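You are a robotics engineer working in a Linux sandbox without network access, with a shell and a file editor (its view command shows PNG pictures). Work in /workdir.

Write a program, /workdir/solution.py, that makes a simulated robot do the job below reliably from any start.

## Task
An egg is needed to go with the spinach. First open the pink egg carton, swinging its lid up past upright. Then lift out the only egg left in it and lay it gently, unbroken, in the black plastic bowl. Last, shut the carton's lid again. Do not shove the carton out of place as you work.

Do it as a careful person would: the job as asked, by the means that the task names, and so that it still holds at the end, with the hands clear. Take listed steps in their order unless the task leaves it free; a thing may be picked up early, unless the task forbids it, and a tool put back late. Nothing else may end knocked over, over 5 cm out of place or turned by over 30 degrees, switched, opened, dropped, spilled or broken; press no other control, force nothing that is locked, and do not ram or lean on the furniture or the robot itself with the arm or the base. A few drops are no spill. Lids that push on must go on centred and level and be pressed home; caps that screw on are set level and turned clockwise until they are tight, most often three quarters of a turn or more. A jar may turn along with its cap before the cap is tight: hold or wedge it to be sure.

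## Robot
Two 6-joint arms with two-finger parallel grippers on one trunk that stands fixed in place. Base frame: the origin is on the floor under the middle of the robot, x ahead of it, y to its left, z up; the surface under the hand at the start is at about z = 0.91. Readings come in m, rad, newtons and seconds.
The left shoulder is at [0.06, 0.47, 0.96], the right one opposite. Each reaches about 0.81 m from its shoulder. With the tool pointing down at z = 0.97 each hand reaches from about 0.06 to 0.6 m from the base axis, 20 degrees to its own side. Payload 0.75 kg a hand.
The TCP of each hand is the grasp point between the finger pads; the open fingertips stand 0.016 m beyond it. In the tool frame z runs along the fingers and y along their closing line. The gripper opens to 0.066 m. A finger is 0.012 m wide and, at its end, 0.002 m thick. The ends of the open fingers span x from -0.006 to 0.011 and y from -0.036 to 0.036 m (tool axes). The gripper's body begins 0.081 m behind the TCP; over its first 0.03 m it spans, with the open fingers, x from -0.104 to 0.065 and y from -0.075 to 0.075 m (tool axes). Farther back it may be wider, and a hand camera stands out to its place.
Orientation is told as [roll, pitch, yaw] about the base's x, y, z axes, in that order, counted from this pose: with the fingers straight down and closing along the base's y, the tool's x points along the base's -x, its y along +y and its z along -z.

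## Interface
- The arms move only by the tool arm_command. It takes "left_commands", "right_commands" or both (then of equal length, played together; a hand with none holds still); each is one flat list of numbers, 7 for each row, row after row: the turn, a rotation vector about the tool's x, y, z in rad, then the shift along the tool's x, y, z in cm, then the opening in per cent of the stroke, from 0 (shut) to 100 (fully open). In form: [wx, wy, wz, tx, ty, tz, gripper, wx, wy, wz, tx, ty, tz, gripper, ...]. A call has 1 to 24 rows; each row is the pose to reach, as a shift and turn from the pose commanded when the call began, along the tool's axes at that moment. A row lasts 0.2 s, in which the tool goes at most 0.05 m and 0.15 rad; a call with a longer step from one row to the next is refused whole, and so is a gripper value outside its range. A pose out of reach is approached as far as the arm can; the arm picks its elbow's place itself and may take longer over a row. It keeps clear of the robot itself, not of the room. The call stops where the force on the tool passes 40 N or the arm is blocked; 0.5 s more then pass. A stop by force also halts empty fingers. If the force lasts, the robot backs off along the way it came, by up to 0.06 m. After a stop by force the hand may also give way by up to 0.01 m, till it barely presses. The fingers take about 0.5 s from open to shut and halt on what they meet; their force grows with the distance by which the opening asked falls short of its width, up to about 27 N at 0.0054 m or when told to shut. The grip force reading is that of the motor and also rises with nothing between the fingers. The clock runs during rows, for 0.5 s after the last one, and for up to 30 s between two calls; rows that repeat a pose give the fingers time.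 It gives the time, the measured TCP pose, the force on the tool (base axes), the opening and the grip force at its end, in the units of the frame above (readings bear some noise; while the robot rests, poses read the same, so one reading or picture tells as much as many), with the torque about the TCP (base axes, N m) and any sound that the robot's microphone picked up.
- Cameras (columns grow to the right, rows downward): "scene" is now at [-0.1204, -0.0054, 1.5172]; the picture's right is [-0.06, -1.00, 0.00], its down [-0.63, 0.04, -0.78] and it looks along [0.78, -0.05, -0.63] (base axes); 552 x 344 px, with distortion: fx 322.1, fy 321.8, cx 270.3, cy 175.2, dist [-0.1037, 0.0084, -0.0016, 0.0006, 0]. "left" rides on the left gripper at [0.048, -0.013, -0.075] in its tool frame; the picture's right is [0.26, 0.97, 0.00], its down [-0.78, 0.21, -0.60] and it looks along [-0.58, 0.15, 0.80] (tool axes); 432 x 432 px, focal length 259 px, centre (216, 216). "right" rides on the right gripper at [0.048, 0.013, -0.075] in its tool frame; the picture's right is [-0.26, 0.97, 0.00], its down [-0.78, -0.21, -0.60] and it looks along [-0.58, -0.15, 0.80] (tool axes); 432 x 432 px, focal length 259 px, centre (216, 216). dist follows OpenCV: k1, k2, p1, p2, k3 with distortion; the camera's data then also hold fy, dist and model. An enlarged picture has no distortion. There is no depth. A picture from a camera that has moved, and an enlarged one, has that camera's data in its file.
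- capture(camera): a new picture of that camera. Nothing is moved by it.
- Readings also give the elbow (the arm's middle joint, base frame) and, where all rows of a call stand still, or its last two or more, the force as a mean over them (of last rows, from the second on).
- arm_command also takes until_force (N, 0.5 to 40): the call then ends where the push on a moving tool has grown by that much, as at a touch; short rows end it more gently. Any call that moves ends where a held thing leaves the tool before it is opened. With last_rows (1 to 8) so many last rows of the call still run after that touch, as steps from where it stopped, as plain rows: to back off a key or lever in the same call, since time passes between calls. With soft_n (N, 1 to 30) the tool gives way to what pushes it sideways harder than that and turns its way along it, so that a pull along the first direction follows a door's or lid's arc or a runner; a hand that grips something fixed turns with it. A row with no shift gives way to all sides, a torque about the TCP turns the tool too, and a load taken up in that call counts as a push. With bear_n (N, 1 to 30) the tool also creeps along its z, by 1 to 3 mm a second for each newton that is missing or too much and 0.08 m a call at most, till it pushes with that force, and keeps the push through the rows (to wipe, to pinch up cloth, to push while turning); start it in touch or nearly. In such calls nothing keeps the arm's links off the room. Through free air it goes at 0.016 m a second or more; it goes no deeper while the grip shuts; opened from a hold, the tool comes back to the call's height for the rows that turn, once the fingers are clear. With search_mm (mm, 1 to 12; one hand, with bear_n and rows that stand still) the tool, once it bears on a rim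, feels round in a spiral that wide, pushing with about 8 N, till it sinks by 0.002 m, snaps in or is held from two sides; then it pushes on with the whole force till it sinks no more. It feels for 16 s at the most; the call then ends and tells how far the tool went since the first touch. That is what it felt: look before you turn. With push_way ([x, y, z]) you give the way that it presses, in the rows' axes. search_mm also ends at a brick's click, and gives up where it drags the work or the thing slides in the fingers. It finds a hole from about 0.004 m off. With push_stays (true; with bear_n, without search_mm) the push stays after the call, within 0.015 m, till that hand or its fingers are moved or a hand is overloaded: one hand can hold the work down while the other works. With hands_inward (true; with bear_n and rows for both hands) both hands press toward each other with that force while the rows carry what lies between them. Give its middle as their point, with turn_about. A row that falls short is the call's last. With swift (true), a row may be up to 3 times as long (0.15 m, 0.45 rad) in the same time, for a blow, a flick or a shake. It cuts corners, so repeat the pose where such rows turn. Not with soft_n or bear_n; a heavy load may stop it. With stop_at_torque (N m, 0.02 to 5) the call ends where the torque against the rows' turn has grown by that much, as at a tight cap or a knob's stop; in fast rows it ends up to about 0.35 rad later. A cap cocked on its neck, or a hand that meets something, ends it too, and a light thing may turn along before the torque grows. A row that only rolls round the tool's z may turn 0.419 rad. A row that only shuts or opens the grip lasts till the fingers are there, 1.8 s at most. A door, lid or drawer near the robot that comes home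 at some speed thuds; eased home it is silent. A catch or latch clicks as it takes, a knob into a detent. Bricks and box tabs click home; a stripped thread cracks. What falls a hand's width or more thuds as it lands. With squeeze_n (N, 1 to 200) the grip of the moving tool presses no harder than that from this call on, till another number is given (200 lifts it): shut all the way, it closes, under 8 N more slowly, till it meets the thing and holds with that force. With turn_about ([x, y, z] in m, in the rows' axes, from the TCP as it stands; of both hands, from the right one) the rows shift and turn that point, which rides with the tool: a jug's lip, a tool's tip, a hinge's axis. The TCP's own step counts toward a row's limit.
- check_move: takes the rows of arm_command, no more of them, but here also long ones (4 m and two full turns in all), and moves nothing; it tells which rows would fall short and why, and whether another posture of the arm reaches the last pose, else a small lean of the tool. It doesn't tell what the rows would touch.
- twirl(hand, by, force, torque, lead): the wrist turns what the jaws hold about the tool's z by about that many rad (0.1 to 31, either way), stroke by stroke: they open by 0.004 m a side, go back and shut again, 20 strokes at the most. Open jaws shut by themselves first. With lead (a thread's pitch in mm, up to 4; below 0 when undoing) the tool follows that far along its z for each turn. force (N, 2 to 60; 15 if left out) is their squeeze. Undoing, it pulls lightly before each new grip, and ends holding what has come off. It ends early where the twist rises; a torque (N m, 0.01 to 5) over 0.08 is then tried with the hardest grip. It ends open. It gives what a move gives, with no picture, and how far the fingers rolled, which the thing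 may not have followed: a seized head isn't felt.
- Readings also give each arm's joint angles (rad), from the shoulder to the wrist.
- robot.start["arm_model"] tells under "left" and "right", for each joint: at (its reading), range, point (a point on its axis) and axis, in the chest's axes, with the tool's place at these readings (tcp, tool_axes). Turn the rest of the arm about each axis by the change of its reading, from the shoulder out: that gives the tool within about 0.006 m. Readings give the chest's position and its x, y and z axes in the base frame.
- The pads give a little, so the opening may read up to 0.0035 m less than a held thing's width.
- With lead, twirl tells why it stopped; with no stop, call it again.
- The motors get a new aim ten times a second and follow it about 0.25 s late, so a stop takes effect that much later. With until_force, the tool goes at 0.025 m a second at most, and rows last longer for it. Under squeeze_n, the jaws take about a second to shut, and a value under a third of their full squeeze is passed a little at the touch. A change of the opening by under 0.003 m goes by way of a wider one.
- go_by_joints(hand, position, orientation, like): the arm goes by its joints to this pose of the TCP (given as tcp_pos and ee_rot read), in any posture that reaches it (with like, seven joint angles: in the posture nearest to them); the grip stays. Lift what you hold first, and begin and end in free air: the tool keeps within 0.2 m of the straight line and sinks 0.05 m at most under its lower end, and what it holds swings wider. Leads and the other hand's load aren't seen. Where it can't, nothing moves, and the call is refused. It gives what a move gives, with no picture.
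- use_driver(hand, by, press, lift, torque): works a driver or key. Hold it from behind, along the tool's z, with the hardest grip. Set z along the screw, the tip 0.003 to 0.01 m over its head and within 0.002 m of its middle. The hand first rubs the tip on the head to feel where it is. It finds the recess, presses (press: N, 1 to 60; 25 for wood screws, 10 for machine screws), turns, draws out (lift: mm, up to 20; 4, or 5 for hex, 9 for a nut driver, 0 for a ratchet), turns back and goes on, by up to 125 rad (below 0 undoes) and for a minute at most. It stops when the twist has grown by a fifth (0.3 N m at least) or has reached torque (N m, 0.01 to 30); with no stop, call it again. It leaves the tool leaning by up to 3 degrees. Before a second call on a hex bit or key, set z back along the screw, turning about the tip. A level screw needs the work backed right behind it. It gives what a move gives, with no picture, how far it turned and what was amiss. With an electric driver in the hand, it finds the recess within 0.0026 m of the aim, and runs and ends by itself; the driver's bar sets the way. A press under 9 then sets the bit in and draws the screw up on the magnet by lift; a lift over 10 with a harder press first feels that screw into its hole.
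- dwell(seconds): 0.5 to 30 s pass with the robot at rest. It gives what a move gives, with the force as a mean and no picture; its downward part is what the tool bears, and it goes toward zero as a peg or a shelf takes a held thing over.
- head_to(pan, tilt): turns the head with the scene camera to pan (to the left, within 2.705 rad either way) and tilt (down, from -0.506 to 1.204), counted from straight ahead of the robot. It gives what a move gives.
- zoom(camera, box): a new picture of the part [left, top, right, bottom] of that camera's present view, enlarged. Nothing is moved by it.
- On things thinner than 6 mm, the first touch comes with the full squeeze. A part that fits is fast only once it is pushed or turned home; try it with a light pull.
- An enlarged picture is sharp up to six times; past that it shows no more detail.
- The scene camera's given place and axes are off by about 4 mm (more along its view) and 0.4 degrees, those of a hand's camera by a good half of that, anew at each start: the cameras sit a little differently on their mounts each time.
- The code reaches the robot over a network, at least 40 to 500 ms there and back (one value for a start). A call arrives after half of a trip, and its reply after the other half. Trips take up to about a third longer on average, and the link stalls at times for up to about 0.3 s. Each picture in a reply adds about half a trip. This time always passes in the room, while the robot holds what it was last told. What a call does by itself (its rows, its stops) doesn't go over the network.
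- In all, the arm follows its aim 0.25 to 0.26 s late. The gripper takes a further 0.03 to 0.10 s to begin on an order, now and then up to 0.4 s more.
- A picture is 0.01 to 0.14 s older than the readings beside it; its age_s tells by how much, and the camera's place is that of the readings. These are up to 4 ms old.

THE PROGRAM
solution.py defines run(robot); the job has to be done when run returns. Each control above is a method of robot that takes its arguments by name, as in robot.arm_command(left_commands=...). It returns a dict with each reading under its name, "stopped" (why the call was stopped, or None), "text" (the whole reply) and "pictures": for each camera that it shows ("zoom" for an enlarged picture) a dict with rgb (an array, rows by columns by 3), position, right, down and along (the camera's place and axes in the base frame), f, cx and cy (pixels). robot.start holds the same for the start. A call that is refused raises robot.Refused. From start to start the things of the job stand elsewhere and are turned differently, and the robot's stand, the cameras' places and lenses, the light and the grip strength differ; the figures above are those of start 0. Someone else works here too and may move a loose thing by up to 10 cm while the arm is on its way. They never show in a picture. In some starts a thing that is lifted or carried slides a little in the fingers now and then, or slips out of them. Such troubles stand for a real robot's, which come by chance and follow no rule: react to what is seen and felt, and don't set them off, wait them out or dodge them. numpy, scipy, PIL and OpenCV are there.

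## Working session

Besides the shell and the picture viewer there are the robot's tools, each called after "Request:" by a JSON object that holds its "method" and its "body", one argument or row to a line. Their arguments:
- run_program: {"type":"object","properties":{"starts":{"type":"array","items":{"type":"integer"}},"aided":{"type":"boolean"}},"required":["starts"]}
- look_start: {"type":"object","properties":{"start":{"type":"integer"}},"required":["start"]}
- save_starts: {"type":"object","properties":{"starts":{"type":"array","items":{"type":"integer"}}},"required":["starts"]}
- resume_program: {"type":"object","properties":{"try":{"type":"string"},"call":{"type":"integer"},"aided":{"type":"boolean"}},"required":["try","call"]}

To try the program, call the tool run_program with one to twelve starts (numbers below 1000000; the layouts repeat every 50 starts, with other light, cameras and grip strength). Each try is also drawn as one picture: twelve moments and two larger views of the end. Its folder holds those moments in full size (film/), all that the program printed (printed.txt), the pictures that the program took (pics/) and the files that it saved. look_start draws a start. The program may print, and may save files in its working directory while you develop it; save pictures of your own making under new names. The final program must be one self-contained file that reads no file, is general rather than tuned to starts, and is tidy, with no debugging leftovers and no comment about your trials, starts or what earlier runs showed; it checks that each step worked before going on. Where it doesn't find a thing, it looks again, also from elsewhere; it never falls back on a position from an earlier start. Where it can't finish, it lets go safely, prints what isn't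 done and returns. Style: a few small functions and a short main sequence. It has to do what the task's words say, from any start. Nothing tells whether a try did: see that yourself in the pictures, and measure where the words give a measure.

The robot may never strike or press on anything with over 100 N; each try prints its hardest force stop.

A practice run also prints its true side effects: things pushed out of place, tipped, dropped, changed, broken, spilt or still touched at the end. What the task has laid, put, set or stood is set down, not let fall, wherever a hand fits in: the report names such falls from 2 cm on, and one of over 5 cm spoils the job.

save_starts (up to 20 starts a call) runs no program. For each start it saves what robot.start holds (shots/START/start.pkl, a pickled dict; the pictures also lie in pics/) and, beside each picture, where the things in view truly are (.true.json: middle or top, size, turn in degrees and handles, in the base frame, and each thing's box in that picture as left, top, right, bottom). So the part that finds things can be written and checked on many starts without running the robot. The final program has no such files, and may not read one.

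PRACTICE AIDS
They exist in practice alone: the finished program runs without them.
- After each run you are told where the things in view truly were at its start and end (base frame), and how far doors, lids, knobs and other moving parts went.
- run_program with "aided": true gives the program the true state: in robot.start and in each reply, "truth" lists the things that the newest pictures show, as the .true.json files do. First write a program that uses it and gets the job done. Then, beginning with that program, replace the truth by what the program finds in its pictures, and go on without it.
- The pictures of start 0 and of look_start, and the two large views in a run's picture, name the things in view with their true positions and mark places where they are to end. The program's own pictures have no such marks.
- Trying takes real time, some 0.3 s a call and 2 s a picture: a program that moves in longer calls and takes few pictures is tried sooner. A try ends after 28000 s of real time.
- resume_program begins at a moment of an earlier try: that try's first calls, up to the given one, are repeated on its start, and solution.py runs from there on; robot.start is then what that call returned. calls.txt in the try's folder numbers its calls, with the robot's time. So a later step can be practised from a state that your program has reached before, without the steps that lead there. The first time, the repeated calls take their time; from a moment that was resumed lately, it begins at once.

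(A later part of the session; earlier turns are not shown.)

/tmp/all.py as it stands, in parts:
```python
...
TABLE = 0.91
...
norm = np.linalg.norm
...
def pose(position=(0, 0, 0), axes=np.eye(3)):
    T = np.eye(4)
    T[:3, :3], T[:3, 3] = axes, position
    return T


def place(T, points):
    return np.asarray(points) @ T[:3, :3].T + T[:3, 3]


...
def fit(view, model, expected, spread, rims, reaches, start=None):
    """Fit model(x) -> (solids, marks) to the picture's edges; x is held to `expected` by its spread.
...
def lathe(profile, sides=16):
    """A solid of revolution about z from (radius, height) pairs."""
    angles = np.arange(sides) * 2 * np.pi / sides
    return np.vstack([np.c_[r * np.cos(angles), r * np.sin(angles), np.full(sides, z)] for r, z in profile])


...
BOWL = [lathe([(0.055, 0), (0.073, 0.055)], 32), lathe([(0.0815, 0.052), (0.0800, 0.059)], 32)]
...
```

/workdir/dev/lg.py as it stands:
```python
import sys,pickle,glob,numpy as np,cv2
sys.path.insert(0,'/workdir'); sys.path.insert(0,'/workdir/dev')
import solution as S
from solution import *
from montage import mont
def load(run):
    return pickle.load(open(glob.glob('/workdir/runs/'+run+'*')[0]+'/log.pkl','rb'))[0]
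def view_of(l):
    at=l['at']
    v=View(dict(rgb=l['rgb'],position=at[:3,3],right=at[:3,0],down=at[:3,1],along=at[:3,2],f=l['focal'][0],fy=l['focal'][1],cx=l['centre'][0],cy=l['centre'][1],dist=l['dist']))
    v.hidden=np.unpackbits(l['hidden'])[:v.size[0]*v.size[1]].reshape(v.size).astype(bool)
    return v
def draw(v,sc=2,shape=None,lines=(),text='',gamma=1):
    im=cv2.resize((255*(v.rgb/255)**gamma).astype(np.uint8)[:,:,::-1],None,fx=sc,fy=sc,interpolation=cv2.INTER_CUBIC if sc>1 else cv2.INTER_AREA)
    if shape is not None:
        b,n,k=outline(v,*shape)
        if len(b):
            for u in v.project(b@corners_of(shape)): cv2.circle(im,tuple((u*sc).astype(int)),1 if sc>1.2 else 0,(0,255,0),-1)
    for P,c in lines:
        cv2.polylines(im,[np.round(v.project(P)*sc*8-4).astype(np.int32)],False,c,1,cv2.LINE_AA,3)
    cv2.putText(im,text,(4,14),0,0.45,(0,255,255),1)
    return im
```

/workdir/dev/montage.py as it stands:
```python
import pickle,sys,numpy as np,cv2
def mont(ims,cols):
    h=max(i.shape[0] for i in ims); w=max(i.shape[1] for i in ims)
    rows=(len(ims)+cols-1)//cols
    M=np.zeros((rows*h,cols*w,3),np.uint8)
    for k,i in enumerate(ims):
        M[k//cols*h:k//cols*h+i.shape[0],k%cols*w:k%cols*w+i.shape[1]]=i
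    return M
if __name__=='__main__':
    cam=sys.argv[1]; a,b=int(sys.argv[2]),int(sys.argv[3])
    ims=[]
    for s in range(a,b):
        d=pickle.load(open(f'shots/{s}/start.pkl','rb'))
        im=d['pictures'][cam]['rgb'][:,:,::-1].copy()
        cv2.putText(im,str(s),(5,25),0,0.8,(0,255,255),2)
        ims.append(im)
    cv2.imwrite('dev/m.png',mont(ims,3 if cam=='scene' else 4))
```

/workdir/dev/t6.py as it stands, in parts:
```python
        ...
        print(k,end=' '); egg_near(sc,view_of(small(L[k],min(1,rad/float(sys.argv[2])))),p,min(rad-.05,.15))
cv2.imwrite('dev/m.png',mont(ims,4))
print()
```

Request:
{"method": "run_program", "body": {
  "starts": [2,8,5,10,12,13],
  "aided": true
}}

```text
start 2: the program ran to its end; ended at 268 s after 148 calls; force stops 0; side effects: none; picture: runs/015_start2/film.png
truly, at the start (base frame, m): egg carton lid middle [0.453, -0.02, 0.979], turned to 6.8 degrees (shut 0.0, open 165.0); black plastic bowl middle [0.379, 0.365, 0.939], turned -129.0 degrees; spinach leaf middle [0.58, -0.412, 0.974], turned -140.0 degrees; spinach leaf middle [0.579, -0.38, 0.98], turned -169.0 degrees; egg carton middle [0.45, -0.02, 0.93], turned -90.0 degrees; spinach leaf middle [0.572, -0.367, 0.979], turned 10.0 degrees; spinach leaf middle [0.592, -0.424, 0.967], turned -154.0 degrees; spinach leaf middle [0.604, -0.44, 0.972], turned -126.0 degrees; spinach leaf middle [0.612, -0.436, 0.973], turned -133.0 degrees; spinach leaf middle [0.589, -0.34, 0.971], turned -47.0 degrees; spinach leaf middle [0.593, -0.329, 0.977], turned -42.0 degrees; spinach leaf middle [0.635, -0.4, 0.987], turned 29.0 degrees; spinach leaf middle [0.636, -0.397, 0.982], turned 121.0 degrees; spinach leaf middle [0.636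, -0.382, 0.98], turned -57.0 degrees; spinach leaf middle [0.644, -0.455, 0.967], turned 107.0 degrees; spinach leaf middle [0.635, -0.408, 0.96], turned 76.0 degrees
truly, at the end (base frame, m): egg carton lid middle [0.453, -0.024, 0.973], turned to -0.0 degrees (shut 0.0, open 165.0); egg middle [0.413, 0.363, 0.934], turned -94.0 degrees; black plastic bowl middle [0.383, 0.364, 0.939], turned -129.0 degrees; spinach leaf middle [0.58, -0.412, 0.974], turned -140.0 degrees; spinach leaf middle [0.579, -0.38, 0.98], turned -169.0 degrees; spinach leaf middle [0.572, -0.367, 0.979], turned 10.0 degrees; spinach leaf middle [0.604, -0.44, 0.972], turned -126.0 degrees; spinach leaf middle [0.612, -0.436, 0.973], turned -133.0 degrees; spinach leaf middle [0.589, -0.34, 0.971], turned -47.0 degrees; spinach leaf middle [0.593, -0.329, 0.977], turned -42.0 degrees; spinach leaf middle [0.635, -0.4, 0.987], turned 29.0 degrees; spinach leaf middle [0.636, -0.397, 0.982], turned 121.0 degrees; spinach leaf middle [0.596, 0.472, 0.918], turned -69.0 degrees; spinach leaf middle [0.636, -0.382, 0.98], turned -57.0 degrees; spinach leaf middle [0.644, -0.455, 0.967], turned 107.0 degrees; spinach leaf middle [0.629, -0.364, 0.971], turned -22.0 degrees
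truly, parts that move: egg carton lid turns from 0 (shut) to 165 (open) degrees: 6.8 at the start, -0 to 111.2 on the way, -0 at the end; seasoning jar flip lid turns from 0 (shut) to 150 (open) degrees: -0 at the start, -0 to -0 on the way, -0 at the end
9.0 egg [0.38, 0.364, 0.944] 14 
     released l t 140.1 [0.3868 0.3649 0.9567] j5 1.03 str 0.361 F 2 gap 0.0525 0.1 | lid 105.8 ct [0.452, -0.02, 0.93] -89.0 egg [0.413, 0.363, 0.934] 95 
  [20] find carton sh 0.97 [ 0.4572 -0.021 ] [  0.8 107.5] -0.0008
  [21] find bowl sh 0.54 [0.44, 0.59, 0.71, 0.31] [0.3872 0.3661]
  [22] find bowl sh 0.22 [0.44, 0.59, 0.71, 0.31] [ 0.6997 -0.4199]
  [23] find bowl sh 0.22 [0.44, 0.59, 0.71, 0.31] [ 0.7079 -0.3664]
  [24] find bowl sh 0.10 [0.44, 0.59, 0.71, 0.31] [0.8298 0.3817]
  [25] find bowl sh 0.32 [0.41, 0.52, 0.6, 0.38] [0.3875 0.3707]
  [26] find bowl sh 0.28 [0.41, 0.52, 0.6, 0.38] [ 0.7054 -0.4156]
  [27] find bowl sh 0.33 [0.41, 0.52, 0.6, 0.38] [ 0.7254 -0.374 ]
  [28] find bowl sh 0.09 [0.41, 0.52, 0.6, 0.38] [0.5602 0.2158]
  [29] find bowl sh 0.56 [0.66, 0.52, 0.8, 0.3] [0.3868 0.3658]
  [30] find egg sh 0.24 [ 0.5233 -0.115   0.9312] [ 0.7  -0.72 -0.01]
  [31] find egg sh 0.68 [0.4122 0.3629 0.9345] [ 0.99 -0.15 -0.03]
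  [32] find carton sh 0.98 [ 0.4572 -0.0209] [  0.9 107.8] -0.0007
saved shut_lid6 146.9
   plan pinch the lid right 0.59 [ 0.459 -0.108  1.041] [0.98 0.01 0.21]
  [33] carton right sh 0.96 r [-0.   0.6  0.2] t [-1.  -2.1  0.1] ex [106.4] sd [0.7 0.5 1. ]
  [34] carton right sh 0.99 r [ 0.   0.4 -0. ] t [ 1.6  2.9 -0. ] ex [106.] sd [7.6 3.1 4.1]
     pinched r t 204.4 [ 0.5402 -0.1056  1.0593] j5 0.88 str 0.517 F 21 gap 0.0009 33.2 | lid 111.2 ct [0.457, -0.02, 0.934] -89.0 egg [0.413, 0.363, 0.934] 95 
     turned r t 211.3 [ 0.4579 -0.1077  1.038 ] j5 1.33 str 0.41 F 6 gap 0.0009 33.2 | lid 62.2 ct [0.454, -0.023, 0.931] -89.0 egg [0.413, 0.363, 0.934] 95 
     let go r t 213.1 [ 0.4575 -0.1077  1.0381] j5 1.34 str 0.41 F 6 gap 0.0656 0.1 | lid 62.2 ct [0.454, -0.023, 0.93] -89.0 egg [0.413, 0.363, 0.934] 95 
     clear r t 215.8 [ 0.3997 -0.1058  1.0879] j5 1.38 str 0.396 F 10 gap 0.0656 0.1 | lid 62.2 ct [0.454, -0.023, 0.93] -89.0 egg [0.413, 0.363, 0.934] 95 
  [35] find carton sh 0.88 [ 0.4587 -0.0245] [ 1.8 62.7] -0.0002
saved shut_lid5 226.2
   plan press the lid right 0.64 [ 0.441 -0.112  1.014] [ 0.79  0.02 -0.62]
  [36] carton right sh 0.88 r [0.4 0.6 0.8] t [ 4.8 -0.4 -1.8] ex [62.4] sd [3.7 1.2 2.6]
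     pressed r t 256.1 [ 0.4453 -0.112   1.0157] j5 0.9 str 0.452 F 10 gap 0.0641 0.0 | lid -0.0 ct [0.453, -0.024, 0.93] -89.0 egg [0.413, 0.363, 0.934] 95 
  [37] find carton sh 0.96 [ 0.4575 -0.0253] [ 1.4 -0.3] 0.0003
Done: the egg lies in the bowl and the carton is shut.

start 8: the program ran to its end; ended at 240 s after 140 calls; force stops 0; side effects: none; picture: runs/015_start8/film.png
truly, at the start (base frame, m): egg carton lid middle [0.653, -0.22, 0.979], turned to 6.8 degrees (shut 0.0, open 165.0); black plastic bowl middle [0.5, 0.108, 0.939], turned -2.0 degrees; egg carton middle [0.65, -0.22, 0.93], turned -90.0 degrees
truly, at the end (base frame, m): egg carton lid middle [0.63, -0.219, 0.973], turned to -0.0 degrees (shut 0.0, open 165.0); egg middle [0.499, 0.116, 0.934], turned -107.0 degrees; black plastic bowl middle [0.5, 0.11, 0.939], turned 0.0 degrees
truly, parts that move: egg carton lid turns from 0 (shut) to 165 (open) degrees: 6.8 at the start, -0 to 105.6 on the way, -0 at the end; seasoning jar flip lid turns from 0 (shut) to 150 (open) degrees: -0 at the start, -0 to -0 on the way, -0 at the end
1.008] 108 
  [13] bowl left sh 1.00 r [ 1.1 -1.1 -0.3] t [ 4.6  1.9 -5.5] ex [] sd [3.2 2.3 0.2]
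     carried l t 138.8 [0.4993 0.109  0.976 ] j5 1.14 str 0.544 F 15 gap 0.0422 7.4 | lid 105.6 ct [0.651, -0.221, 0.93] -90.0 egg [0.503, 0.108, 0.97] 109 
     carried l t 141.2 [0.5002 0.11   0.9475] j5 1.05 str 0.534 F 6 gap 0.0422 6.9 | lid 105.6 ct [0.651, -0.221, 0.93] -90.0 egg [0.503, 0.109, 0.94] 109 
     carried l t 143.6 [0.5005 0.109  0.9382] j5 1.01 str 0.53 F 13 gap 0.0414 6.9 | lid 105.6 ct [0.651, -0.221, 0.93] -90.0 egg [0.505, 0.108, 0.933] 106 
     released l t 145.0 [0.5002 0.1092 0.9342] j5 1.01 str 0.53 F 6 gap 0.0535 0.2 | lid 105.6 ct [0.651, -0.221, 0.93] -90.0 egg [0.496, 0.107, 0.935] 83 
  [14] find carton sh 0.96 [ 0.6464 -0.2219] [ -0.  107.4] -0.0002
  [15] find bowl sh 0.64 [0.8, 0.44, 0.24, 0.33] [0.4975 0.112 ]
  [16] find egg sh 0.23 [ 0.8025 -0.3557  0.9313] [ 1.    0.02 -0.01]
  [17] find egg sh 0.93 [0.4896 0.1186 0.9343] [ 0.97 -0.24 -0.  ]
  [18] find carton sh 0.96 [ 0.6463 -0.222 ] [ -0.  107.9] -0.0003
saved shut_lid6 152.8
   plan pinch the lid right 0.09 [ 0.646 -0.309  1.041] [ 0.98 -0.    0.21]
  [19] carton right sh 0.96 r [ 0.2 -0.4  0.5] t [-0.2 -4.4  0.3] ex [106.6] sd [0.7 0.5 1. ]
  [20] carton right sh 0.98 r [-0.1  0.5 -0. ] t [-0.4 -0.1 -0.9] ex [106.3] sd [7.6 2.1 3.6]
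     pinched r t 189.9 [ 0.7299 -0.309   1.0347] j5 0.68 str 0.57 F 3 gap 0.0016 8.3 | lid 91.1 ct [0.634, -0.222, 0.941] -90.0 egg [0.499, 0.116, 0.934] 91 
     turned r t 197.5 [ 0.646  -0.3062  1.0443] j5 0.99 str 0.433 F 11 gap 0.0017 8.7 | lid 61.4 ct [0.63, -0.219, 0.931] -90.0 egg [0.499, 0.116, 0.934] 91 
     let go r t 199.1 [ 0.6458 -0.3062  1.0404] j5 0.99 str 0.432 F 7 gap 0.066 0.1 | lid 62.1 ct [0.63, -0.219, 0.93] -90.0 egg [0.499, 0.116, 0.934] 91 
     clear r t 201.6 [ 0.5884 -0.3041  1.0909] j5 0.94 str 0.39 F 11 gap 0.066 0.1 | lid 57.1 ct [0.631, -0.219, 0.93] -90.0 egg [0.499, 0.116, 0.934] 91 
  [21] find carton sh 0.89 [ 0.6246 -0.2201] [ 0. 58.] -0.0026
saved shut_lid5 211.8
   plan press the lid right 0.25 [ 0.604 -0.307  1.014] [ 0.79  0.   -0.62]
  [22] carton right sh 0.88 r [-0.   0.9  0.2] t [2.8 0.2 1.3] ex [57.4] sd [3.4 1.  2.6]
     pressed r t 231.9 [ 0.6045 -0.3069  1.0176] j5 0.5 str 0.463 F 18 gap 0.0646 0.0 | lid -0.0 ct [0.63, -0.219, 0.931] -90.0 egg [0.499, 0.116, 0.934] 91 
  [23] find carton sh 0.91 [ 0.6245 -0.22  ] [-0.2 -0.1] 0.0003
Done: the egg lies in the bowl and the carton is shut.

start 5: the program ran to its end; ended at 227 s after 112 calls; force stops 0; side effects: none; picture: runs/015_start5/film.png
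truly, at the start (base frame, m): egg carton lid middle [0.453, -0.02, 0.979], turned to 6.8 degrees (shut 0.0, open 165.0); egg middle [0.426, 0.004, 0.945], turned -140.0 degrees; black plastic bowl middle [0.339, 0.225, 0.939], turned 90.0 degrees; egg carton middle [0.45, -0.02, 0.93], turned -90.0 degrees; spinach leaf middle [0.593, -0.329, 0.977], turned -42.0 degrees; spinach leaf middle [0.589, -0.34, 0.971], turned -47.0 degrees; spinach leaf middle [0.572, -0.367, 0.979], turned 10.0 degrees; spinach leaf middle [0.618, -0.315, 0.975], turned 104.0 degrees
truly, at the end (base frame, m): egg carton lid middle [0.445, -0.022, 0.973], turned to -0.0 degrees (shut 0.0, open 165.0); egg middle [0.338, 0.227, 0.934], turned -110.0 degrees; black plastic bowl middle [0.339, 0.225, 0.939], turned 90.0 degrees; spinach leaf middle [0.58, -0.412, 0.974], turned -140.0 degrees; spinach leaf middle [0.579, -0.38, 0.98], turned -169.0 degrees; spinach leaf middle [0.572, -0.367, 0.979], turned 10.0 degrees; spinach leaf middle [0.592, -0.424, 0.967], turned -154.0 degrees; spinach leaf middle [0.604, -0.44, 0.972], turned -126.0 degrees; spinach leaf middle [0.612, -0.436, 0.973], turned -133.0 degrees; spinach leaf middle [0.589, -0.34, 0.971], turned -47.0 degrees; spinach leaf middle [0.593, -0.329, 0.977], turned -42.0 degrees; spinach leaf middle [0.635, -0.4, 0.987], turned 29.0 degrees; spinach leaf middle [0.636, -0.397, 0.982], turned 121.0 degrees; spinach leaf middle [0.596, 0.472, 0.918], turned -69.0 degrees; spinach leaf middle [0.636, -0.382, 0.98], turned -57.0 degrees; spinach leaf middle [0.644, -0.455, 0.967], turned 107.0 degrees
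truly, parts that move: egg carton lid turns from 0 (shut) to 165 (open) degrees: 6.8 at the start, -0 to 107.8 on the way, -0 at the end; seasoning jar flip lid turns from 0 (shut) to 150 (open) degrees: -0 at the start, -0 to -0 on the way, -0 at the end
1.023] 108 
  [13] bowl left sh 1.00 r [-0.5 -1.5 -0.2] t [1.8 0.7 1.5] ex [] sd [2.7 1.8 0.3]
     carried l t 138.5 [0.34   0.219  0.9788] j5 1.12 str 0.402 F 6 gap 0.0409 5.1 | lid 103.8 ct [0.452, -0.02, 0.93] -90.0 egg [0.34, 0.224, 0.977] 109 
     carried l t 140.2 [0.3421 0.221  0.9495] j5 1.03 str 0.389 F 7 gap 0.0409 4.5 | lid 103.8 ct [0.452, -0.02, 0.93] -90.0 egg [0.342, 0.225, 0.948] 109 
     carried l t 143.8 [0.3434 0.2178 0.9399] j5 0.99 str 0.385 F 10 gap 0.0409 4.6 | lid 103.8 ct [0.452, -0.02, 0.93] -90.0 egg [0.343, 0.222, 0.938] 108 
     released l t 145.1 [0.3431 0.2175 0.9399] j5 0.99 str 0.385 F 4 gap 0.0529 0.0 | lid 103.8 ct [0.452, -0.02, 0.93] -90.0 egg [0.339, 0.23, 0.934] 91 
  [14] find carton sh 0.98 [ 0.4516 -0.0264] [  0.8 105.6] -0.0005
  [15] find bowl sh 0.77 [0.46, 0.87, 0.31, 0.47] [0.3388 0.2223]
  [16] find egg sh 0.45 [ 0.476  -0.1424  0.9419] [-0.02 -0.03  1.  ]
  [17] find egg sh 0.62 [0.3325 0.223  0.9343] [ 0.96 -0.26 -0.01]
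  [18] find carton sh 0.99 [ 0.4516 -0.0263] [  0.8 105.7] -0.0003
saved shut_lid6 152.2
   plan pinch the lid right 0.6 [ 0.453 -0.113  1.041] [0.98 0.01 0.21]
  [19] carton right sh 0.93 r [ 0.3 -0.1  0.4] t [ 1.1 -2.4 -1.8] ex [104.7] sd [0.7 0.5 1.1]
  [20] carton right sh 1.00 r [-0.2  0.7  0.1] t [ 1.7  4.1 -0.4] ex [104.2] sd [7.7 3.2 3.6]
     pinched r t 177.9 [ 0.5329 -0.1102  1.0534] j5 0.87 str 0.511 F 11 gap 0.0004 27.1 | lid 107.8 ct [0.452, -0.021, 0.932] -89.0 egg [0.338, 0.227, 0.934] 91 
     turned r t 183.2 [ 0.4523 -0.1134  1.0429] j5 1.35 str 0.411 F 6 gap 0.0004 26.5 | lid 63.6 ct [0.445, -0.021, 0.931] -88.0 egg [0.338, 0.227, 0.934] 91 
     let go r t 185.8 [ 0.4517 -0.1134  1.0423] j5 1.35 str 0.411 F 1 gap 0.0659 0.1 | lid 63.4 ct [0.445, -0.021, 0.93] -88.0 egg [0.338, 0.227, 0.934] 91 
     clear r t 188.3 [ 0.3915 -0.1123  1.0989] j5 1.4 str 0.398 F 10 gap 0.0659 0.0 | lid 63.4 ct [0.445, -0.021, 0.93] -88.0 egg [0.338, 0.227, 0.934] 91 
  [21] find carton sh 0.88 [ 0.4444 -0.0277] [ 1.9 64. ] 0.0002
saved shut_lid5 196.8
   plan press the lid right 0.66 [ 0.427 -0.115  1.014] [ 0.79  0.03 -0.62]
  [22] carton right sh 0.82 r [0.3 0.6 0.6] t [ 5.7 -1.2 -1.8] ex [63.3] sd [4.9 1.7 3.3]
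     pressed r t 216.6 [ 0.4301 -0.1156  1.017 ] j5 0.93 str 0.45 F 14 gap 0.0643 0.0 | lid -0.0 ct [0.445, -0.022, 0.93] -89.0 egg [0.338, 0.227, 0.934] 91 
  [23] find carton sh 0.94 [ 0.4447 -0.0278] [ 1.7 -0.3] 0.0005
Done: the egg lies in the bowl and the carton is shut.

start 10: the program ran to its end; ended at 230 s after 121 calls; force stops 0; side effects: none; picture: runs/015_start10/film.png
truly, at the start (base frame, m): egg carton lid middle [0.453, -0.02, 0.979], turned to 6.8 degrees (shut 0.0, open 165.0); black plastic bowl middle [0.388, 0.377, 0.939], turned 62.0 degrees; spinach leaf middle [0.58, -0.412, 0.974], turned -140.0 degrees; spinach leaf middle [0.579, -0.38, 0.98], turned -169.0 degrees; spinach leaf middle [0.572, -0.367, 0.979], turned 10.0 degrees; egg carton middle [0.45, -0.02, 0.93], turned -90.0 degrees; spinach leaf middle [0.592, -0.424, 0.967], turned -154.0 degrees; spinach leaf middle [0.604, -0.44, 0.972], turned -126.0 degrees; spinach leaf middle [0.612, -0.436, 0.973], turned -133.0 degrees; spinach leaf middle [0.589, -0.34, 0.971], turned -47.0 degrees; spinach leaf middle [0.593, -0.329, 0.977], turned -42.0 degrees; spinach leaf middle [0.635, -0.4, 0.987], turned 29.0 degrees; spinach leaf middle [0.636, -0.397, 0.982], turned 121.0 degrees; spinach leaf middle [0.636, -0.382, 0.98], turned -57.0 degrees; spinach leaf middle [0.644, -0.455, 0.967], turned 107.0 degrees; spinach leaf middle [0.635, -0.408, 0.96], turned 76.0 degrees
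truly, at the end (base frame, m): egg carton lid middle [0.432, -0.018, 0.973], turned to -0.0 degrees (shut 0.0, open 165.0); egg middle [0.419, 0.363, 0.934], turned -135.0 degrees; black plastic bowl middle [0.392, 0.374, 0.939], turned 62.0 degrees; spinach leaf middle [0.58, -0.412, 0.974], turned -140.0 degrees; spinach leaf middle [0.579, -0.38, 0.98], turned -169.0 degrees; spinach leaf middle [0.572, -0.367, 0.979], turned 10.0 degrees; spinach leaf middle [0.592, -0.424, 0.967], turned -154.0 degrees; spinach leaf middle [0.604, -0.44, 0.972], turned -126.0 degrees; spinach leaf middle [0.612, -0.436, 0.973], turned -133.0 degrees; spinach leaf middle [0.589, -0.34, 0.971], turned -47.0 degrees; spinach leaf middle [0.593, -0.329, 0.977], turned -42.0 degrees; spinach leaf middle [0.635, -0.4, 0.987], turned 29.0 degrees; spinach leaf middle [0.596, 0.472, 0.918], turned -69.0 degrees; spinach leaf middle [0.636, -0.397, 0.982], turned 121.0 degrees; spinach leaf middle [0.636, -0.382, 0.98], turned -57.0 degrees; spinach leaf middle [0.644, -0.455, 0.967], turned 107.0 degrees
truly, parts that move: egg carton lid turns from 0 (shut) to 165 (open) degrees: 6.8 at the start, -0 to 107.7 on the way, -0 at the end; seasoning jar flip lid turns from 0 (shut) to 150 (open) degrees: -0 at the start, -0 to -0 on the way, -0 at the end
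4] t [ 4.8  0.2 -3.8] ex [] sd [3.4 2.  0.3]
     carried l t 115.7 [0.4026 0.381  0.9947] j5 1.18 str 0.392 F 7 gap 0.0406 7.5 | lid 104.9 ct None None egg [0.388, 0.378, 0.982] 12 
     carried l t 117.5 [0.4024 0.3808 0.9659] j5 1.08 str 0.375 F 8 gap 0.0406 8.2 | lid 104.9 ct None None egg [0.388, 0.378, 0.953] 11 
     carried l t 121.1 [0.4031 0.3809 0.9554] j5 1.04 str 0.369 F 15 gap 0.0406 8.2 | lid 104.9 ct None None egg [0.388, 0.378, 0.942] 12 
     released l t 123.3 [0.4034 0.3805 0.9554] j5 1.04 str 0.369 F 3 gap 0.0524 0.1 | lid 104.9 ct None None egg [0.42, 0.363, 0.934] 86 
  [12] find carton sh 0.96 [ 0.4647 -0.0167] [  1.  106.4] -0.0006
  [13] find bowl sh 0.56 [0.34, 0.33, 0.19, 0.63] [0.4034 0.3785]
  [14] find egg sh 0.46 [ 0.4904 -0.1307  0.9417] [-0.03  0.08  1.  ]
  [15] find egg sh 0.43 [0.4315 0.3727 0.9341] [1.   0.01 0.01]
  [16] find egg sh 0.66 [0.4276 0.3676 0.9342] [ 0.74 -0.67  0.02]
  [17] find carton sh 0.97 [ 0.4647 -0.0168] [  1.  106.8] -0.0005
saved shut_lid6 129.9
   plan pinch the lid right 0.62 [ 0.466 -0.104  1.041] [0.98 0.02 0.21]
  [18] carton right sh 0.95 r [0.1 0.3 0.3] t [ 0.3 -0.9 -2.8] ex [106.4] sd [0.7 0.5 1. ]
  [19] carton right sh 1.00 r [-0.1  0.8  0.2] t [1.6 3.7 0.1] ex [105.5] sd [7.6 3.6 3.9]
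     pinched r t 168.5 [ 0.547  -0.1028  1.042 ] j5 0.9 str 0.514 F 11 gap 0.0012 9.7 | lid 107.7 ct [0.438, -0.019, 0.931] -91.0 egg [0.419, 0.363, 0.934] 84 
     turned r t 174.2 [ 0.4663 -0.1032  1.0403] j5 1.36 str 0.413 F 8 gap 0.0012 8.6 | lid 60.6 ct [0.433, -0.018, 0.93] -89.0 egg [0.419, 0.363, 0.934] 84 
     let go r t 176.8 [ 0.4662 -0.1031  1.0403] j5 1.36 str 0.413 F 2 gap 0.066 0.1 | lid 60.6 ct [0.432, -0.018, 0.93] -89.0 egg [0.419, 0.363, 0.934] 84 
     clear r t 179.4 [ 0.4071 -0.1003  1.0904] j5 1.4 str 0.398 F 10 gap 0.066 0.0 | lid 60.4 ct [0.432, -0.019, 0.93] -89.0 egg [0.419, 0.363, 0.934] 84 
  [20] find carton sh 0.53 [ 0.4473 -0.0162] [ 1.6 74.5] -0.0017
  [21] find carton sh 0.80 [ 0.4476 -0.0122] [ 1.4 60.8] -0.0005
saved shut_lid5 188.2
   plan press the lid right 0.68 [ 0.43  -0.099  1.014] [ 0.79  0.02 -0.62]
  [22] carton right sh 0.83 r [0.8 0.8 1. ] t [ 6.9  1.4 -4. ] ex [60.4] sd [3.6 1.3 2.6]
     pressed r t 218.3 [ 0.4348 -0.0992  1.0139] j5 0.98 str 0.453 F 20 gap 0.0637 0.2 | lid -0.0 ct [0.432, -0.018, 0.93] -89.0 egg [0.419, 0.363, 0.934] 84 
  [23] find carton sh 0.94 [ 0.448  -0.0119] [ 1.3 -0.8] 0.0005
Done: the egg lies in the bowl and the carton is shut.

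start 12: the program ran to its end; ended at 304 s after 156 calls; force stops 0; side effects: none; picture: runs/015_start12/film.png
truly, at the start (base frame, m): egg carton lid middle [0.503, -0.12, 0.979], turned to 6.8 degrees (shut 0.0, open 165.0); black plastic bowl middle [0.506, 0.139, 0.939], turned 83.0 degrees; egg carton middle [0.5, -0.12, 0.93], turned -90.0 degrees
truly, at the end (base frame, m): egg carton lid middle [0.493, -0.123, 0.973], turned to -0.0 degrees (shut 0.0, open 165.0); egg middle [0.499, 0.131, 0.933], turned -110.0 degrees; black plastic bowl middle [0.505, 0.14, 0.939], turned 83.0 degrees; spinach leaf middle [0.622, -0.467, 0.979], turned 10.0 degrees; spinach leaf middle [0.629, -0.48, 0.98], turned -169.0 degrees; spinach leaf middle [0.63, -0.512, 0.974], turned -140.0 degrees; spinach leaf middle [0.639, -0.44, 0.971], turned -47.0 degrees; spinach leaf middle [0.643, -0.429, 0.977], turned -42.0 degrees; spinach leaf middle [0.654, -0.54, 0.972], turned -126.0 degrees; spinach leaf middle [0.662, -0.536, 0.973], turned -133.0 degrees; spinach leaf middle [0.668, -0.415, 0.975], turned 104.0 degrees; spinach leaf middle [0.667, -0.408, 0.973], turned 107.0 degrees; spinach leaf middle [0.686, -0.497, 0.982], turned 121.0 degrees; spinach leaf middle [0.685, -0.5, 0.987], turned 29.0 degrees; spinach leaf middle [0.679, -0.464, 0.971], turned -22.0 degrees; spinach leaf middle [0.686, -0.482, 0.98], turned -57.0 degrees
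truly, parts that move: egg carton lid turns from 0 (shut) to 165 (open) degrees: 6.8 at the start, -0 to 107.8 on the way, -0 at the end; seasoning jar flip lid turns from 0 (shut) to 150 (open) degrees: -0 at the start, -0 to -0 on the way, -0 at the end
0.32] [ 0.7587 -0.4606]
  [25] find bowl sh 0.30 [0.38, 0.73, 0.32, 0.32] [ 0.6511 -0.3722]
  [26] find bowl sh 0.13 [0.38, 0.73, 0.32, 0.32] [0.6037 0.1145]
  [27] find bowl sh 0.53 [0.48, 0.79, 0.31, 0.42] [0.5062 0.1468]
  [28] find bowl sh 0.30 [0.48, 0.79, 0.31, 0.42] [ 0.764  -0.4739]
  [29] find bowl sh 0.25 [0.48, 0.79, 0.31, 0.42] [ 0.6421 -0.3755]
  [30] find bowl sh 0.13 [0.48, 0.79, 0.31, 0.42] [0.606  0.1112]
  [31] find bowl sh 0.55 [0.55, 0.72, 0.45, 0.46] [0.5036 0.1464]
  [32] find bowl sh 0.32 [0.55, 0.72, 0.45, 0.46] [ 0.761  -0.4762]
  [33] find bowl sh 0.25 [0.55, 0.72, 0.45, 0.46] [ 0.5283 -0.3385]
  [34] find bowl sh 0.16 [0.55, 0.72, 0.45, 0.46] [0.6025 0.1119]
Trouble: cannot find the bowl
  [35] find carton sh 0.92 [ 0.4985 -0.1169] [  0.2 106.5] -0.0005
  [36] find bowl sh 0.57 [0.57, 0.73, 0.34, 0.45] [0.5035 0.1456]
  [37] find egg sh 0.40 [0.5689 0.0334 0.9312] [-0.72  0.69  0.01]
  [38] find egg sh 0.81 [0.4899 0.138  0.9344] [ 0.99 -0.17  0.  ]
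  [39] find carton sh 0.94 [ 0.4983 -0.1169] [  0.2 106.7] -0.0004
saved shut_lid6 178.5
   plan pinch the lid right 0.37 [ 0.499 -0.204  1.041] [0.98 0.   0.21]
  [40] carton right sh 0.87 r [ 0.3 -0.3  0.3] t [-1.5 -1.2  0.2] ex [105.5] sd [0.8 0.6 1.2]
  [41] carton right sh 1.00 r [-0.1  0.4 -0.1] t [ 0.6  1.7 -0.3] ex [105.2] sd [7.7 2.5 3.6]
     pinched r t 245.1 [ 0.58   -0.2028  1.0532] j5 0.65 str 0.479 F 9 gap 0.0014 9.8 | lid 107.8 ct [0.5, -0.122, 0.932] -90.0 egg [0.499, 0.131, 0.933] 93 
     turned r t 250.7 [ 0.4981 -0.2046  1.0431] j5 1.24 str 0.354 F 6 gap 0.0014 9.9 | lid 63.0 ct [0.493, -0.123, 0.93] -90.0 egg [0.499, 0.131, 0.933] 93 
     let go r t 252.6 [ 0.4976 -0.204   1.0406] j5 1.25 str 0.353 F 4 gap 0.066 0.1 | lid 62.9 ct [0.493, -0.123, 0.93] -90.0 egg [0.499, 0.131, 0.933] 93 
     clear r t 255.4 [ 0.4382 -0.2038  1.098 ] j5 1.24 str 0.329 F 10 gap 0.066 0.1 | lid 62.9 ct [0.493, -0.123, 0.93] -90.0 egg [0.499, 0.131, 0.933] 93 
  [42] find carton sh 0.93 [ 0.4905 -0.1191] [ 0.8 63.5] -0.0001
saved shut_lid5 264.5
   plan press the lid right 0.44 [ 0.471 -0.206  1.014] [ 0.79  0.01 -0.62]
  [43] carton right sh 0.93 r [-0.1 -0.1  0.3] t [ 3.  -0.5 -1.7] ex [63.5] sd [3.8 0.9 2.6]
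     pressed r t 291.5 [ 0.4727 -0.206   1.0162] j5 0.69 str 0.4 F 16 gap 0.0648 0.0 | lid -0.0 ct [0.493, -0.123, 0.93] -90.0 egg [0.499, 0.131, 0.933] 93 
  [44] find carton sh 0.89 [ 0.491  -0.1187] [ 0.7 -0.3] 0.0003
Done: the egg lies in the bowl and the carton is shut.

start 13: the program ran to its end; ended at 240 s after 305 calls; force stops 0; side effects: none; picture: runs/015_start13/film.png
truly, at the start (base frame, m): egg carton lid middle [0.603, -0.17, 0.979], turned to 6.8 degrees (shut 0.0, open 165.0); black plastic bowl middle [0.539, 0.202, 0.939], turned 101.0 degrees
truly, at the end (base frame, m): egg carton lid middle [0.688, -0.167, 0.998], turned to 100.0 degrees (shut 0.0, open 165.0); egg middle [0.579, -0.145, 0.945], turned -137.0 degrees; black plastic bowl middle [0.539, 0.202, 0.939], turned 101.0 degrees
truly, parts that move: egg carton lid turns from 0 (shut) to 165 (open) degrees: 6.8 at the start, 6.7 to 100 on the way, 100 at the end; seasoning jar flip lid turns from 0 (shut) to 150 (open) degrees: -0 at the start, -0 to -0 on the way, -0 at the end
 0.09 [0.73, 0.38, 0.34, 0.3] [0.7042 0.057 ]
  [120] find bowl sh 0.17 [0.73, 0.38, 0.34, 0.3] [0.6048 0.2598]
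  [121] find bowl sh 0.18 [0.73, 0.38, 0.34, 0.3] [ 0.6585 -0.4012]
  [122] find bowl sh 0.39 [0.47, 0.3, 0.26, 0.62] [0.5202 0.2074]
  [123] find bowl sh 0.21 [0.47, 0.3, 0.26, 0.62] [ 0.8213 -0.4669]
  [124] find bowl sh 0.08 [0.47, 0.3, 0.26, 0.62] [0.691  0.0543]
  [125] find bowl sh 0.18 [0.47, 0.3, 0.26, 0.62] [ 0.6533 -0.3889]
  [126] find bowl sh 0.27 [0.31, 0.29, 0.31, 0.25] [0.5436 0.2068]
  [127] find bowl sh 0.27 [0.31, 0.29, 0.31, 0.25] [0.5988 0.2591]
  [128] find bowl sh 0.10 [0.31, 0.29, 0.31, 0.25] [0.6985 0.062 ]
  [129] find bowl sh 0.12 [0.31, 0.29, 0.31, 0.25] [ 0.2564 -0.4697]
  [130] find bowl sh 0.34 [0.77, 0.3, 0.3, 0.45] [0.5292 0.2024]
  [131] find bowl sh 0.15 [0.77, 0.3, 0.3, 0.45] [0.8123 0.4904]
  [132] find bowl sh 0.15 [0.77, 0.3, 0.3, 0.45] [ 0.6508 -0.395 ]
  [133] find bowl sh 0.12 [0.77, 0.3, 0.3, 0.45] [0.6973 0.0599]
Trouble: cannot find the bowl
  [134] find carton sh 0.93 [ 0.5995 -0.1692] [  2.3 102.2] 0.0000
  [135] find bowl sh 0.20 [0.79, 0.33, 0.3, 0.42] [0.5289 0.2029]
  [136] find bowl sh 0.15 [0.79, 0.33, 0.3, 0.42] [0.8125 0.4901]
  [137] find bowl sh 0.17 [0.79, 0.33, 0.3, 0.42] [ 0.6534 -0.3951]
  [138] find bowl sh 0.09 [0.79, 0.33, 0.3, 0.42] [0.6971 0.0583]
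  [139] find bowl sh 0.52 [0.73, 0.36, 0.34, 0.33] [0.5338 0.1992]
  [140] find bowl sh 0.26 [0.73, 0.36, 0.34, 0.33] [ 0.6747 -0.4016]
  [141] find bowl sh 0.23 [0.73, 0.36, 0.34, 0.33] [ 0.8052 -0.4555]
  [142] find bowl sh 0.11 [0.73, 0.36, 0.34, 0.33] [0.7062 0.0567]
  [143] find bowl sh 0.19 [0.2, 0.4, 0.53, 0.44] [ 0.8197 -0.4655]
  [144] find bowl sh 0.45 [0.2, 0.4, 0.53, 0.44] [0.521  0.2007]
  [145] find bowl sh 0.16 [0.2, 0.4, 0.53, 0.44] [ 0.638  -0.3878]
  [146] find bowl sh 0.09 [0.2, 0.4, 0.53, 0.44] [0.688  0.0617]
  [147] find bowl sh 0.47 [0.37, 0.69, 0.31, 0.28] [0.5314 0.2072]
  [148] find bowl sh 0.24 [0.37, 0.69, 0.31, 0.28] [ 0.8039 -0.4357]
  [149] find bowl sh 0.23 [0.37, 0.69, 0.31, 0.28] [ 0.6628 -0.396 ]
  [150] find bowl sh 0.28 [0.37, 0.69, 0.31, 0.28] [0.5988 0.2581]
  [151] find bowl sh 0.49 [0.74, 0.31, 0.25, 0.3] [0.5305 0.2035]
  [152] find bowl sh 0.22 [0.74, 0.31, 0.25, 0.3] [ 0.8288 -0.4559]
  [153] find bowl sh 0.12 [0.74, 0.31, 0.25, 0.3] [0.6973 0.0604]
  [154] find bowl sh 0.27 [0.74, 0.31, 0.25, 0.3] [ 0.6438 -0.3943]
Trouble: cannot find the bowl
Not done: lay the egg in the bowl; shut the carton
```

```bash
cd /workdir && python3 - <<'E'
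import sys; sys.path.insert(0,'dev')
from lg import *
ims=[]
for run,ks in (('015_start13',[135,139]),('015_start2',[21,25]),('015_start12',[31]),('015_start10',[13]),('015_start8',[15]),('015_start5',[15])):
    L=load(run)
    for k in ks:
        l=L[k]; c=l['spots'].mean(0).astype(int); v=view_of(l)
        x0,y0=max(0,c[0]-125),max(0,c[1]-100); im=cv2.resize((255*(l['rgb'][y0:y0+200,x0:x0+250,::-1]/255)**.7).astype(np.uint8),None,fx=1.6,fy=1.6,interpolation=cv2.INTER_CUBIC)
        m=v.maps['black'][y0:y0+200,x0:x0+250]; m=cv2.cvtColor(cv2.resize(np.clip((m+.5)*500,0,255).astype(np.uint8),None,fx=1.6,fy=1.6),cv2.COLOR_GRAY2BGR)
        for u in l['spots']: cv2.circle(im,tuple(((u-[x0,y0])*1.6).astype(int)),1,(0,255,0),-1)
        cv2.putText(im,run+l['text'][9:18],(4,14),0,0.45,(0,255,255),1); ims+=[im,m]
cv2.imwrite('dev/m.png',mont(ims,4))
E
```

```text
(no output)
```

View /workdir/dev/m.png

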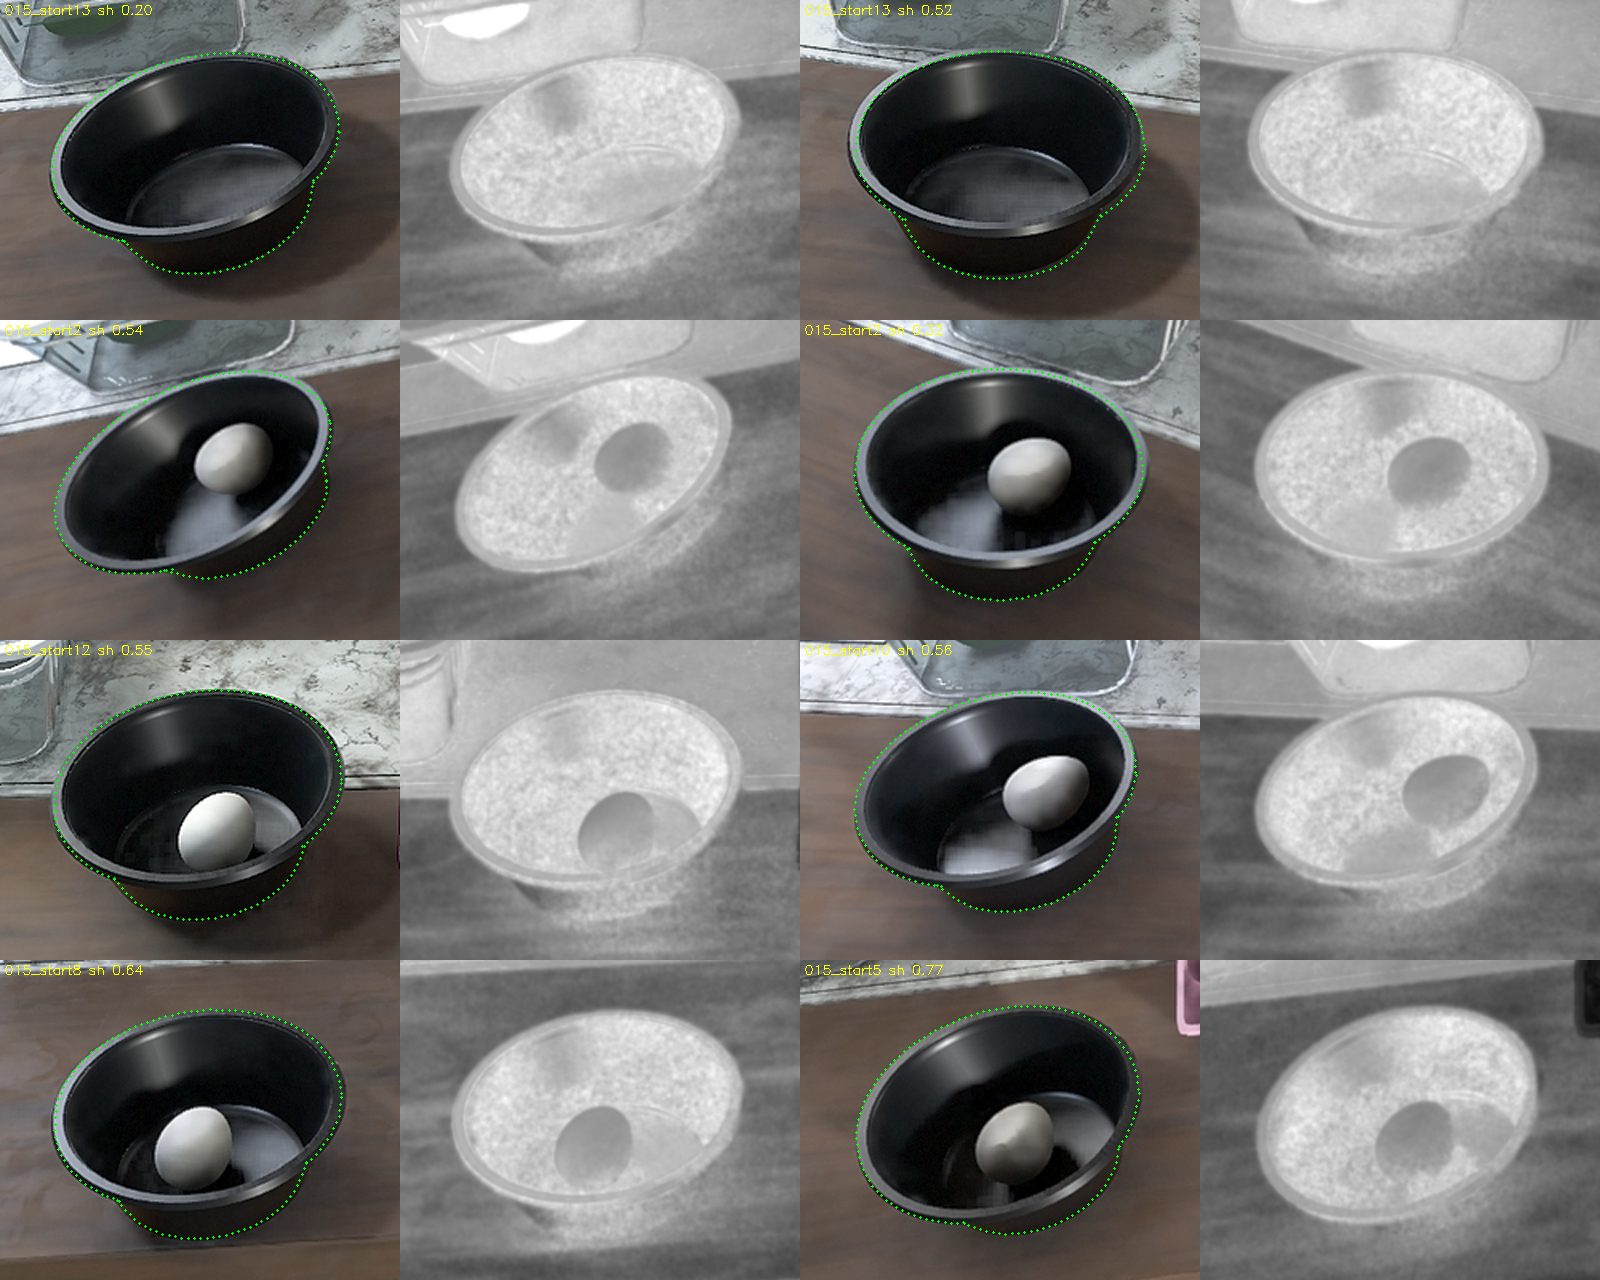

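```bash
cd /workdir && cat > dev/t7.py <<'E'
from lg import *
import re
pos=[];neg=[];rad=[]
for run,bw in (('015_start13',(.539,.202)),('015_start2',(.38,.365)),('015_start12',(.5,.14)),('015_start10',(.39,.377)),('015_start8',(.5,.11)),('015_start5',(.34,.22))):
    L=[l for l in load(run) if 'find bowl' in l['text']][:24]
    p_=[];n_=[]
    for l in L:
        v=view_of(l); x0=np.array([float(t) for t in re.findall(r'\[([^\]]*)\]',l['text'])[-1].split()])
        true=norm(x0-bw)<.04
        def model(x,r=(0,0)):
            B=pose(np.r_[x[:2],TABLE]-x[2]*v.at[:3,2])
            return [place(B,BOWL[0]),place(B,lathe([(0.0815+r[0], 0.052), (0.0800+r[0], 0.059)], 32))],[(place(B,lathe([(float(sys.argv[1])+r[1],.059)],32)),'light')]
        if true:
            x,_,sh=fit(v,lambda x:model(x,x[3:]),[*x0,0,0,0],[.02,.02,1e-4,.003,.003],('black',)*2,[6,4,3,2,2,2]); rad.append(x[3:])
        x,_,sh=fit(v,model,[*x0,0],[.02,.02,.01],('black',)*2,[6,4,3,2,2])
        (p_ if true else n_).append(f'{sh:.2f}'+(f'({x[2]*1000:.0f})' if true else ''))
    print(run,*p_,'| neg max',max(n_,default=0), np.round(np.mean(rad[-len(p_):],0)*1000,1))
E
python3 dev/t7.py 0.074
```

```text
015_start13 0.61(12) 0.48(14) 0.17(-2) 0.57(10) 0.54(9) 0.53(10) | neg max 0.23 [-0.8  1.5]
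015_start2 0.57(14) 0.49(15) 0.58(12) 0.62(13) 0.70(19) 0.61(13) | neg max 0.25 [0.7 2.2]
015_start12 0.54(13) 0.56(15) 0.58(15) 0.51(15) 0.53(13) 0.57(15) 0.53(14) | neg max 0.23 [0.7 2.8]
015_start10 0.58(8) 0.54(9) | neg max 0 [0.1 2.1]
015_start8 0.61(16) 0.62(16) | neg max 0 [1.2 2.4]
015_start5 0.56(7) 0.64(10) | neg max 0 [0.7 2. ]
```

```bash
cd /workdir && python3 dev/t7.py 0.0763; sed -i 's/lathe(\[(0.0815+r\[0\], 0.052), (0.0800+r\[0\], 0.059)\], 32)/lathe([(0.0815+r[0], 0.052), (0.0815+r[0], 0.059)], 32)/' dev/t7.py;  python3 dev/t7.py 0.0763; python3 - <<'E'
import json
for s in (0,1,2):
  for t in json.load(open(f'/workdir/shots/{s}/pics/000_scene.true.json')):
    if 'bowl' in t['name']: print(t)
E
```

```text
015_start13 0.59(-3) 0.56(-2) 0.18(0) 0.60(-3) 0.56(-7) 0.60(-6) | neg max 0.22 [-0.5 -0.3]
015_start2 0.67(-0) 0.68(1) 0.70(-3) 0.70(-2) 0.66(2) 0.67(-2) | neg max 0.22 [ 0.7 -0.1]
015_start12 0.56(6) 0.58(8) 0.56(8) 0.57(7) 0.55(7) 0.59(7) 0.56(8) | neg max 0.20 [-0.1  2. ]
015_start10 0.71(-2) 0.74(-2) | neg max 0 [ 0.1 -0.2]
015_start8 0.74(4) 0.78(4) | neg max 0 [1.2 0.1]
015_start5 0.70(0) 0.74(1) | neg max 0 [ 0.7 -0.3]
015_start13 0.69(-2) 0.69(-0) 0.18(-1) 0.68(-2) 0.69(-4) 0.71(-4) | neg max 0.22 [-0.2 -0.3]
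015_start2 0.78(-0) 0.78(1) 0.79(-2) 0.77(-2) 0.76(2) 0.75(-2) | neg max 0.22 [ 0.2 -0.1]
015_start12 0.65(-1) 0.69(1) 0.65(0) 0.60(1) 0.67(2) 0.68(-0) 0.66(1) | neg max 0.22 [-0.3  0.8]
015_start10 0.70(-3) 0.74(-2) | neg max 0 [-0.4 -0.1]
015_start8 0.81(2) 0.84(1) | neg max 0 [0.3 0.1]
015_start5 0.76(-3) 0.84(-2) | neg max 0 [-0.2 -0.3]Traceback (most recent call last):
  File "<stdin>", line 4, in <module>
TypeError: string indices must be integers, not 'str'
```

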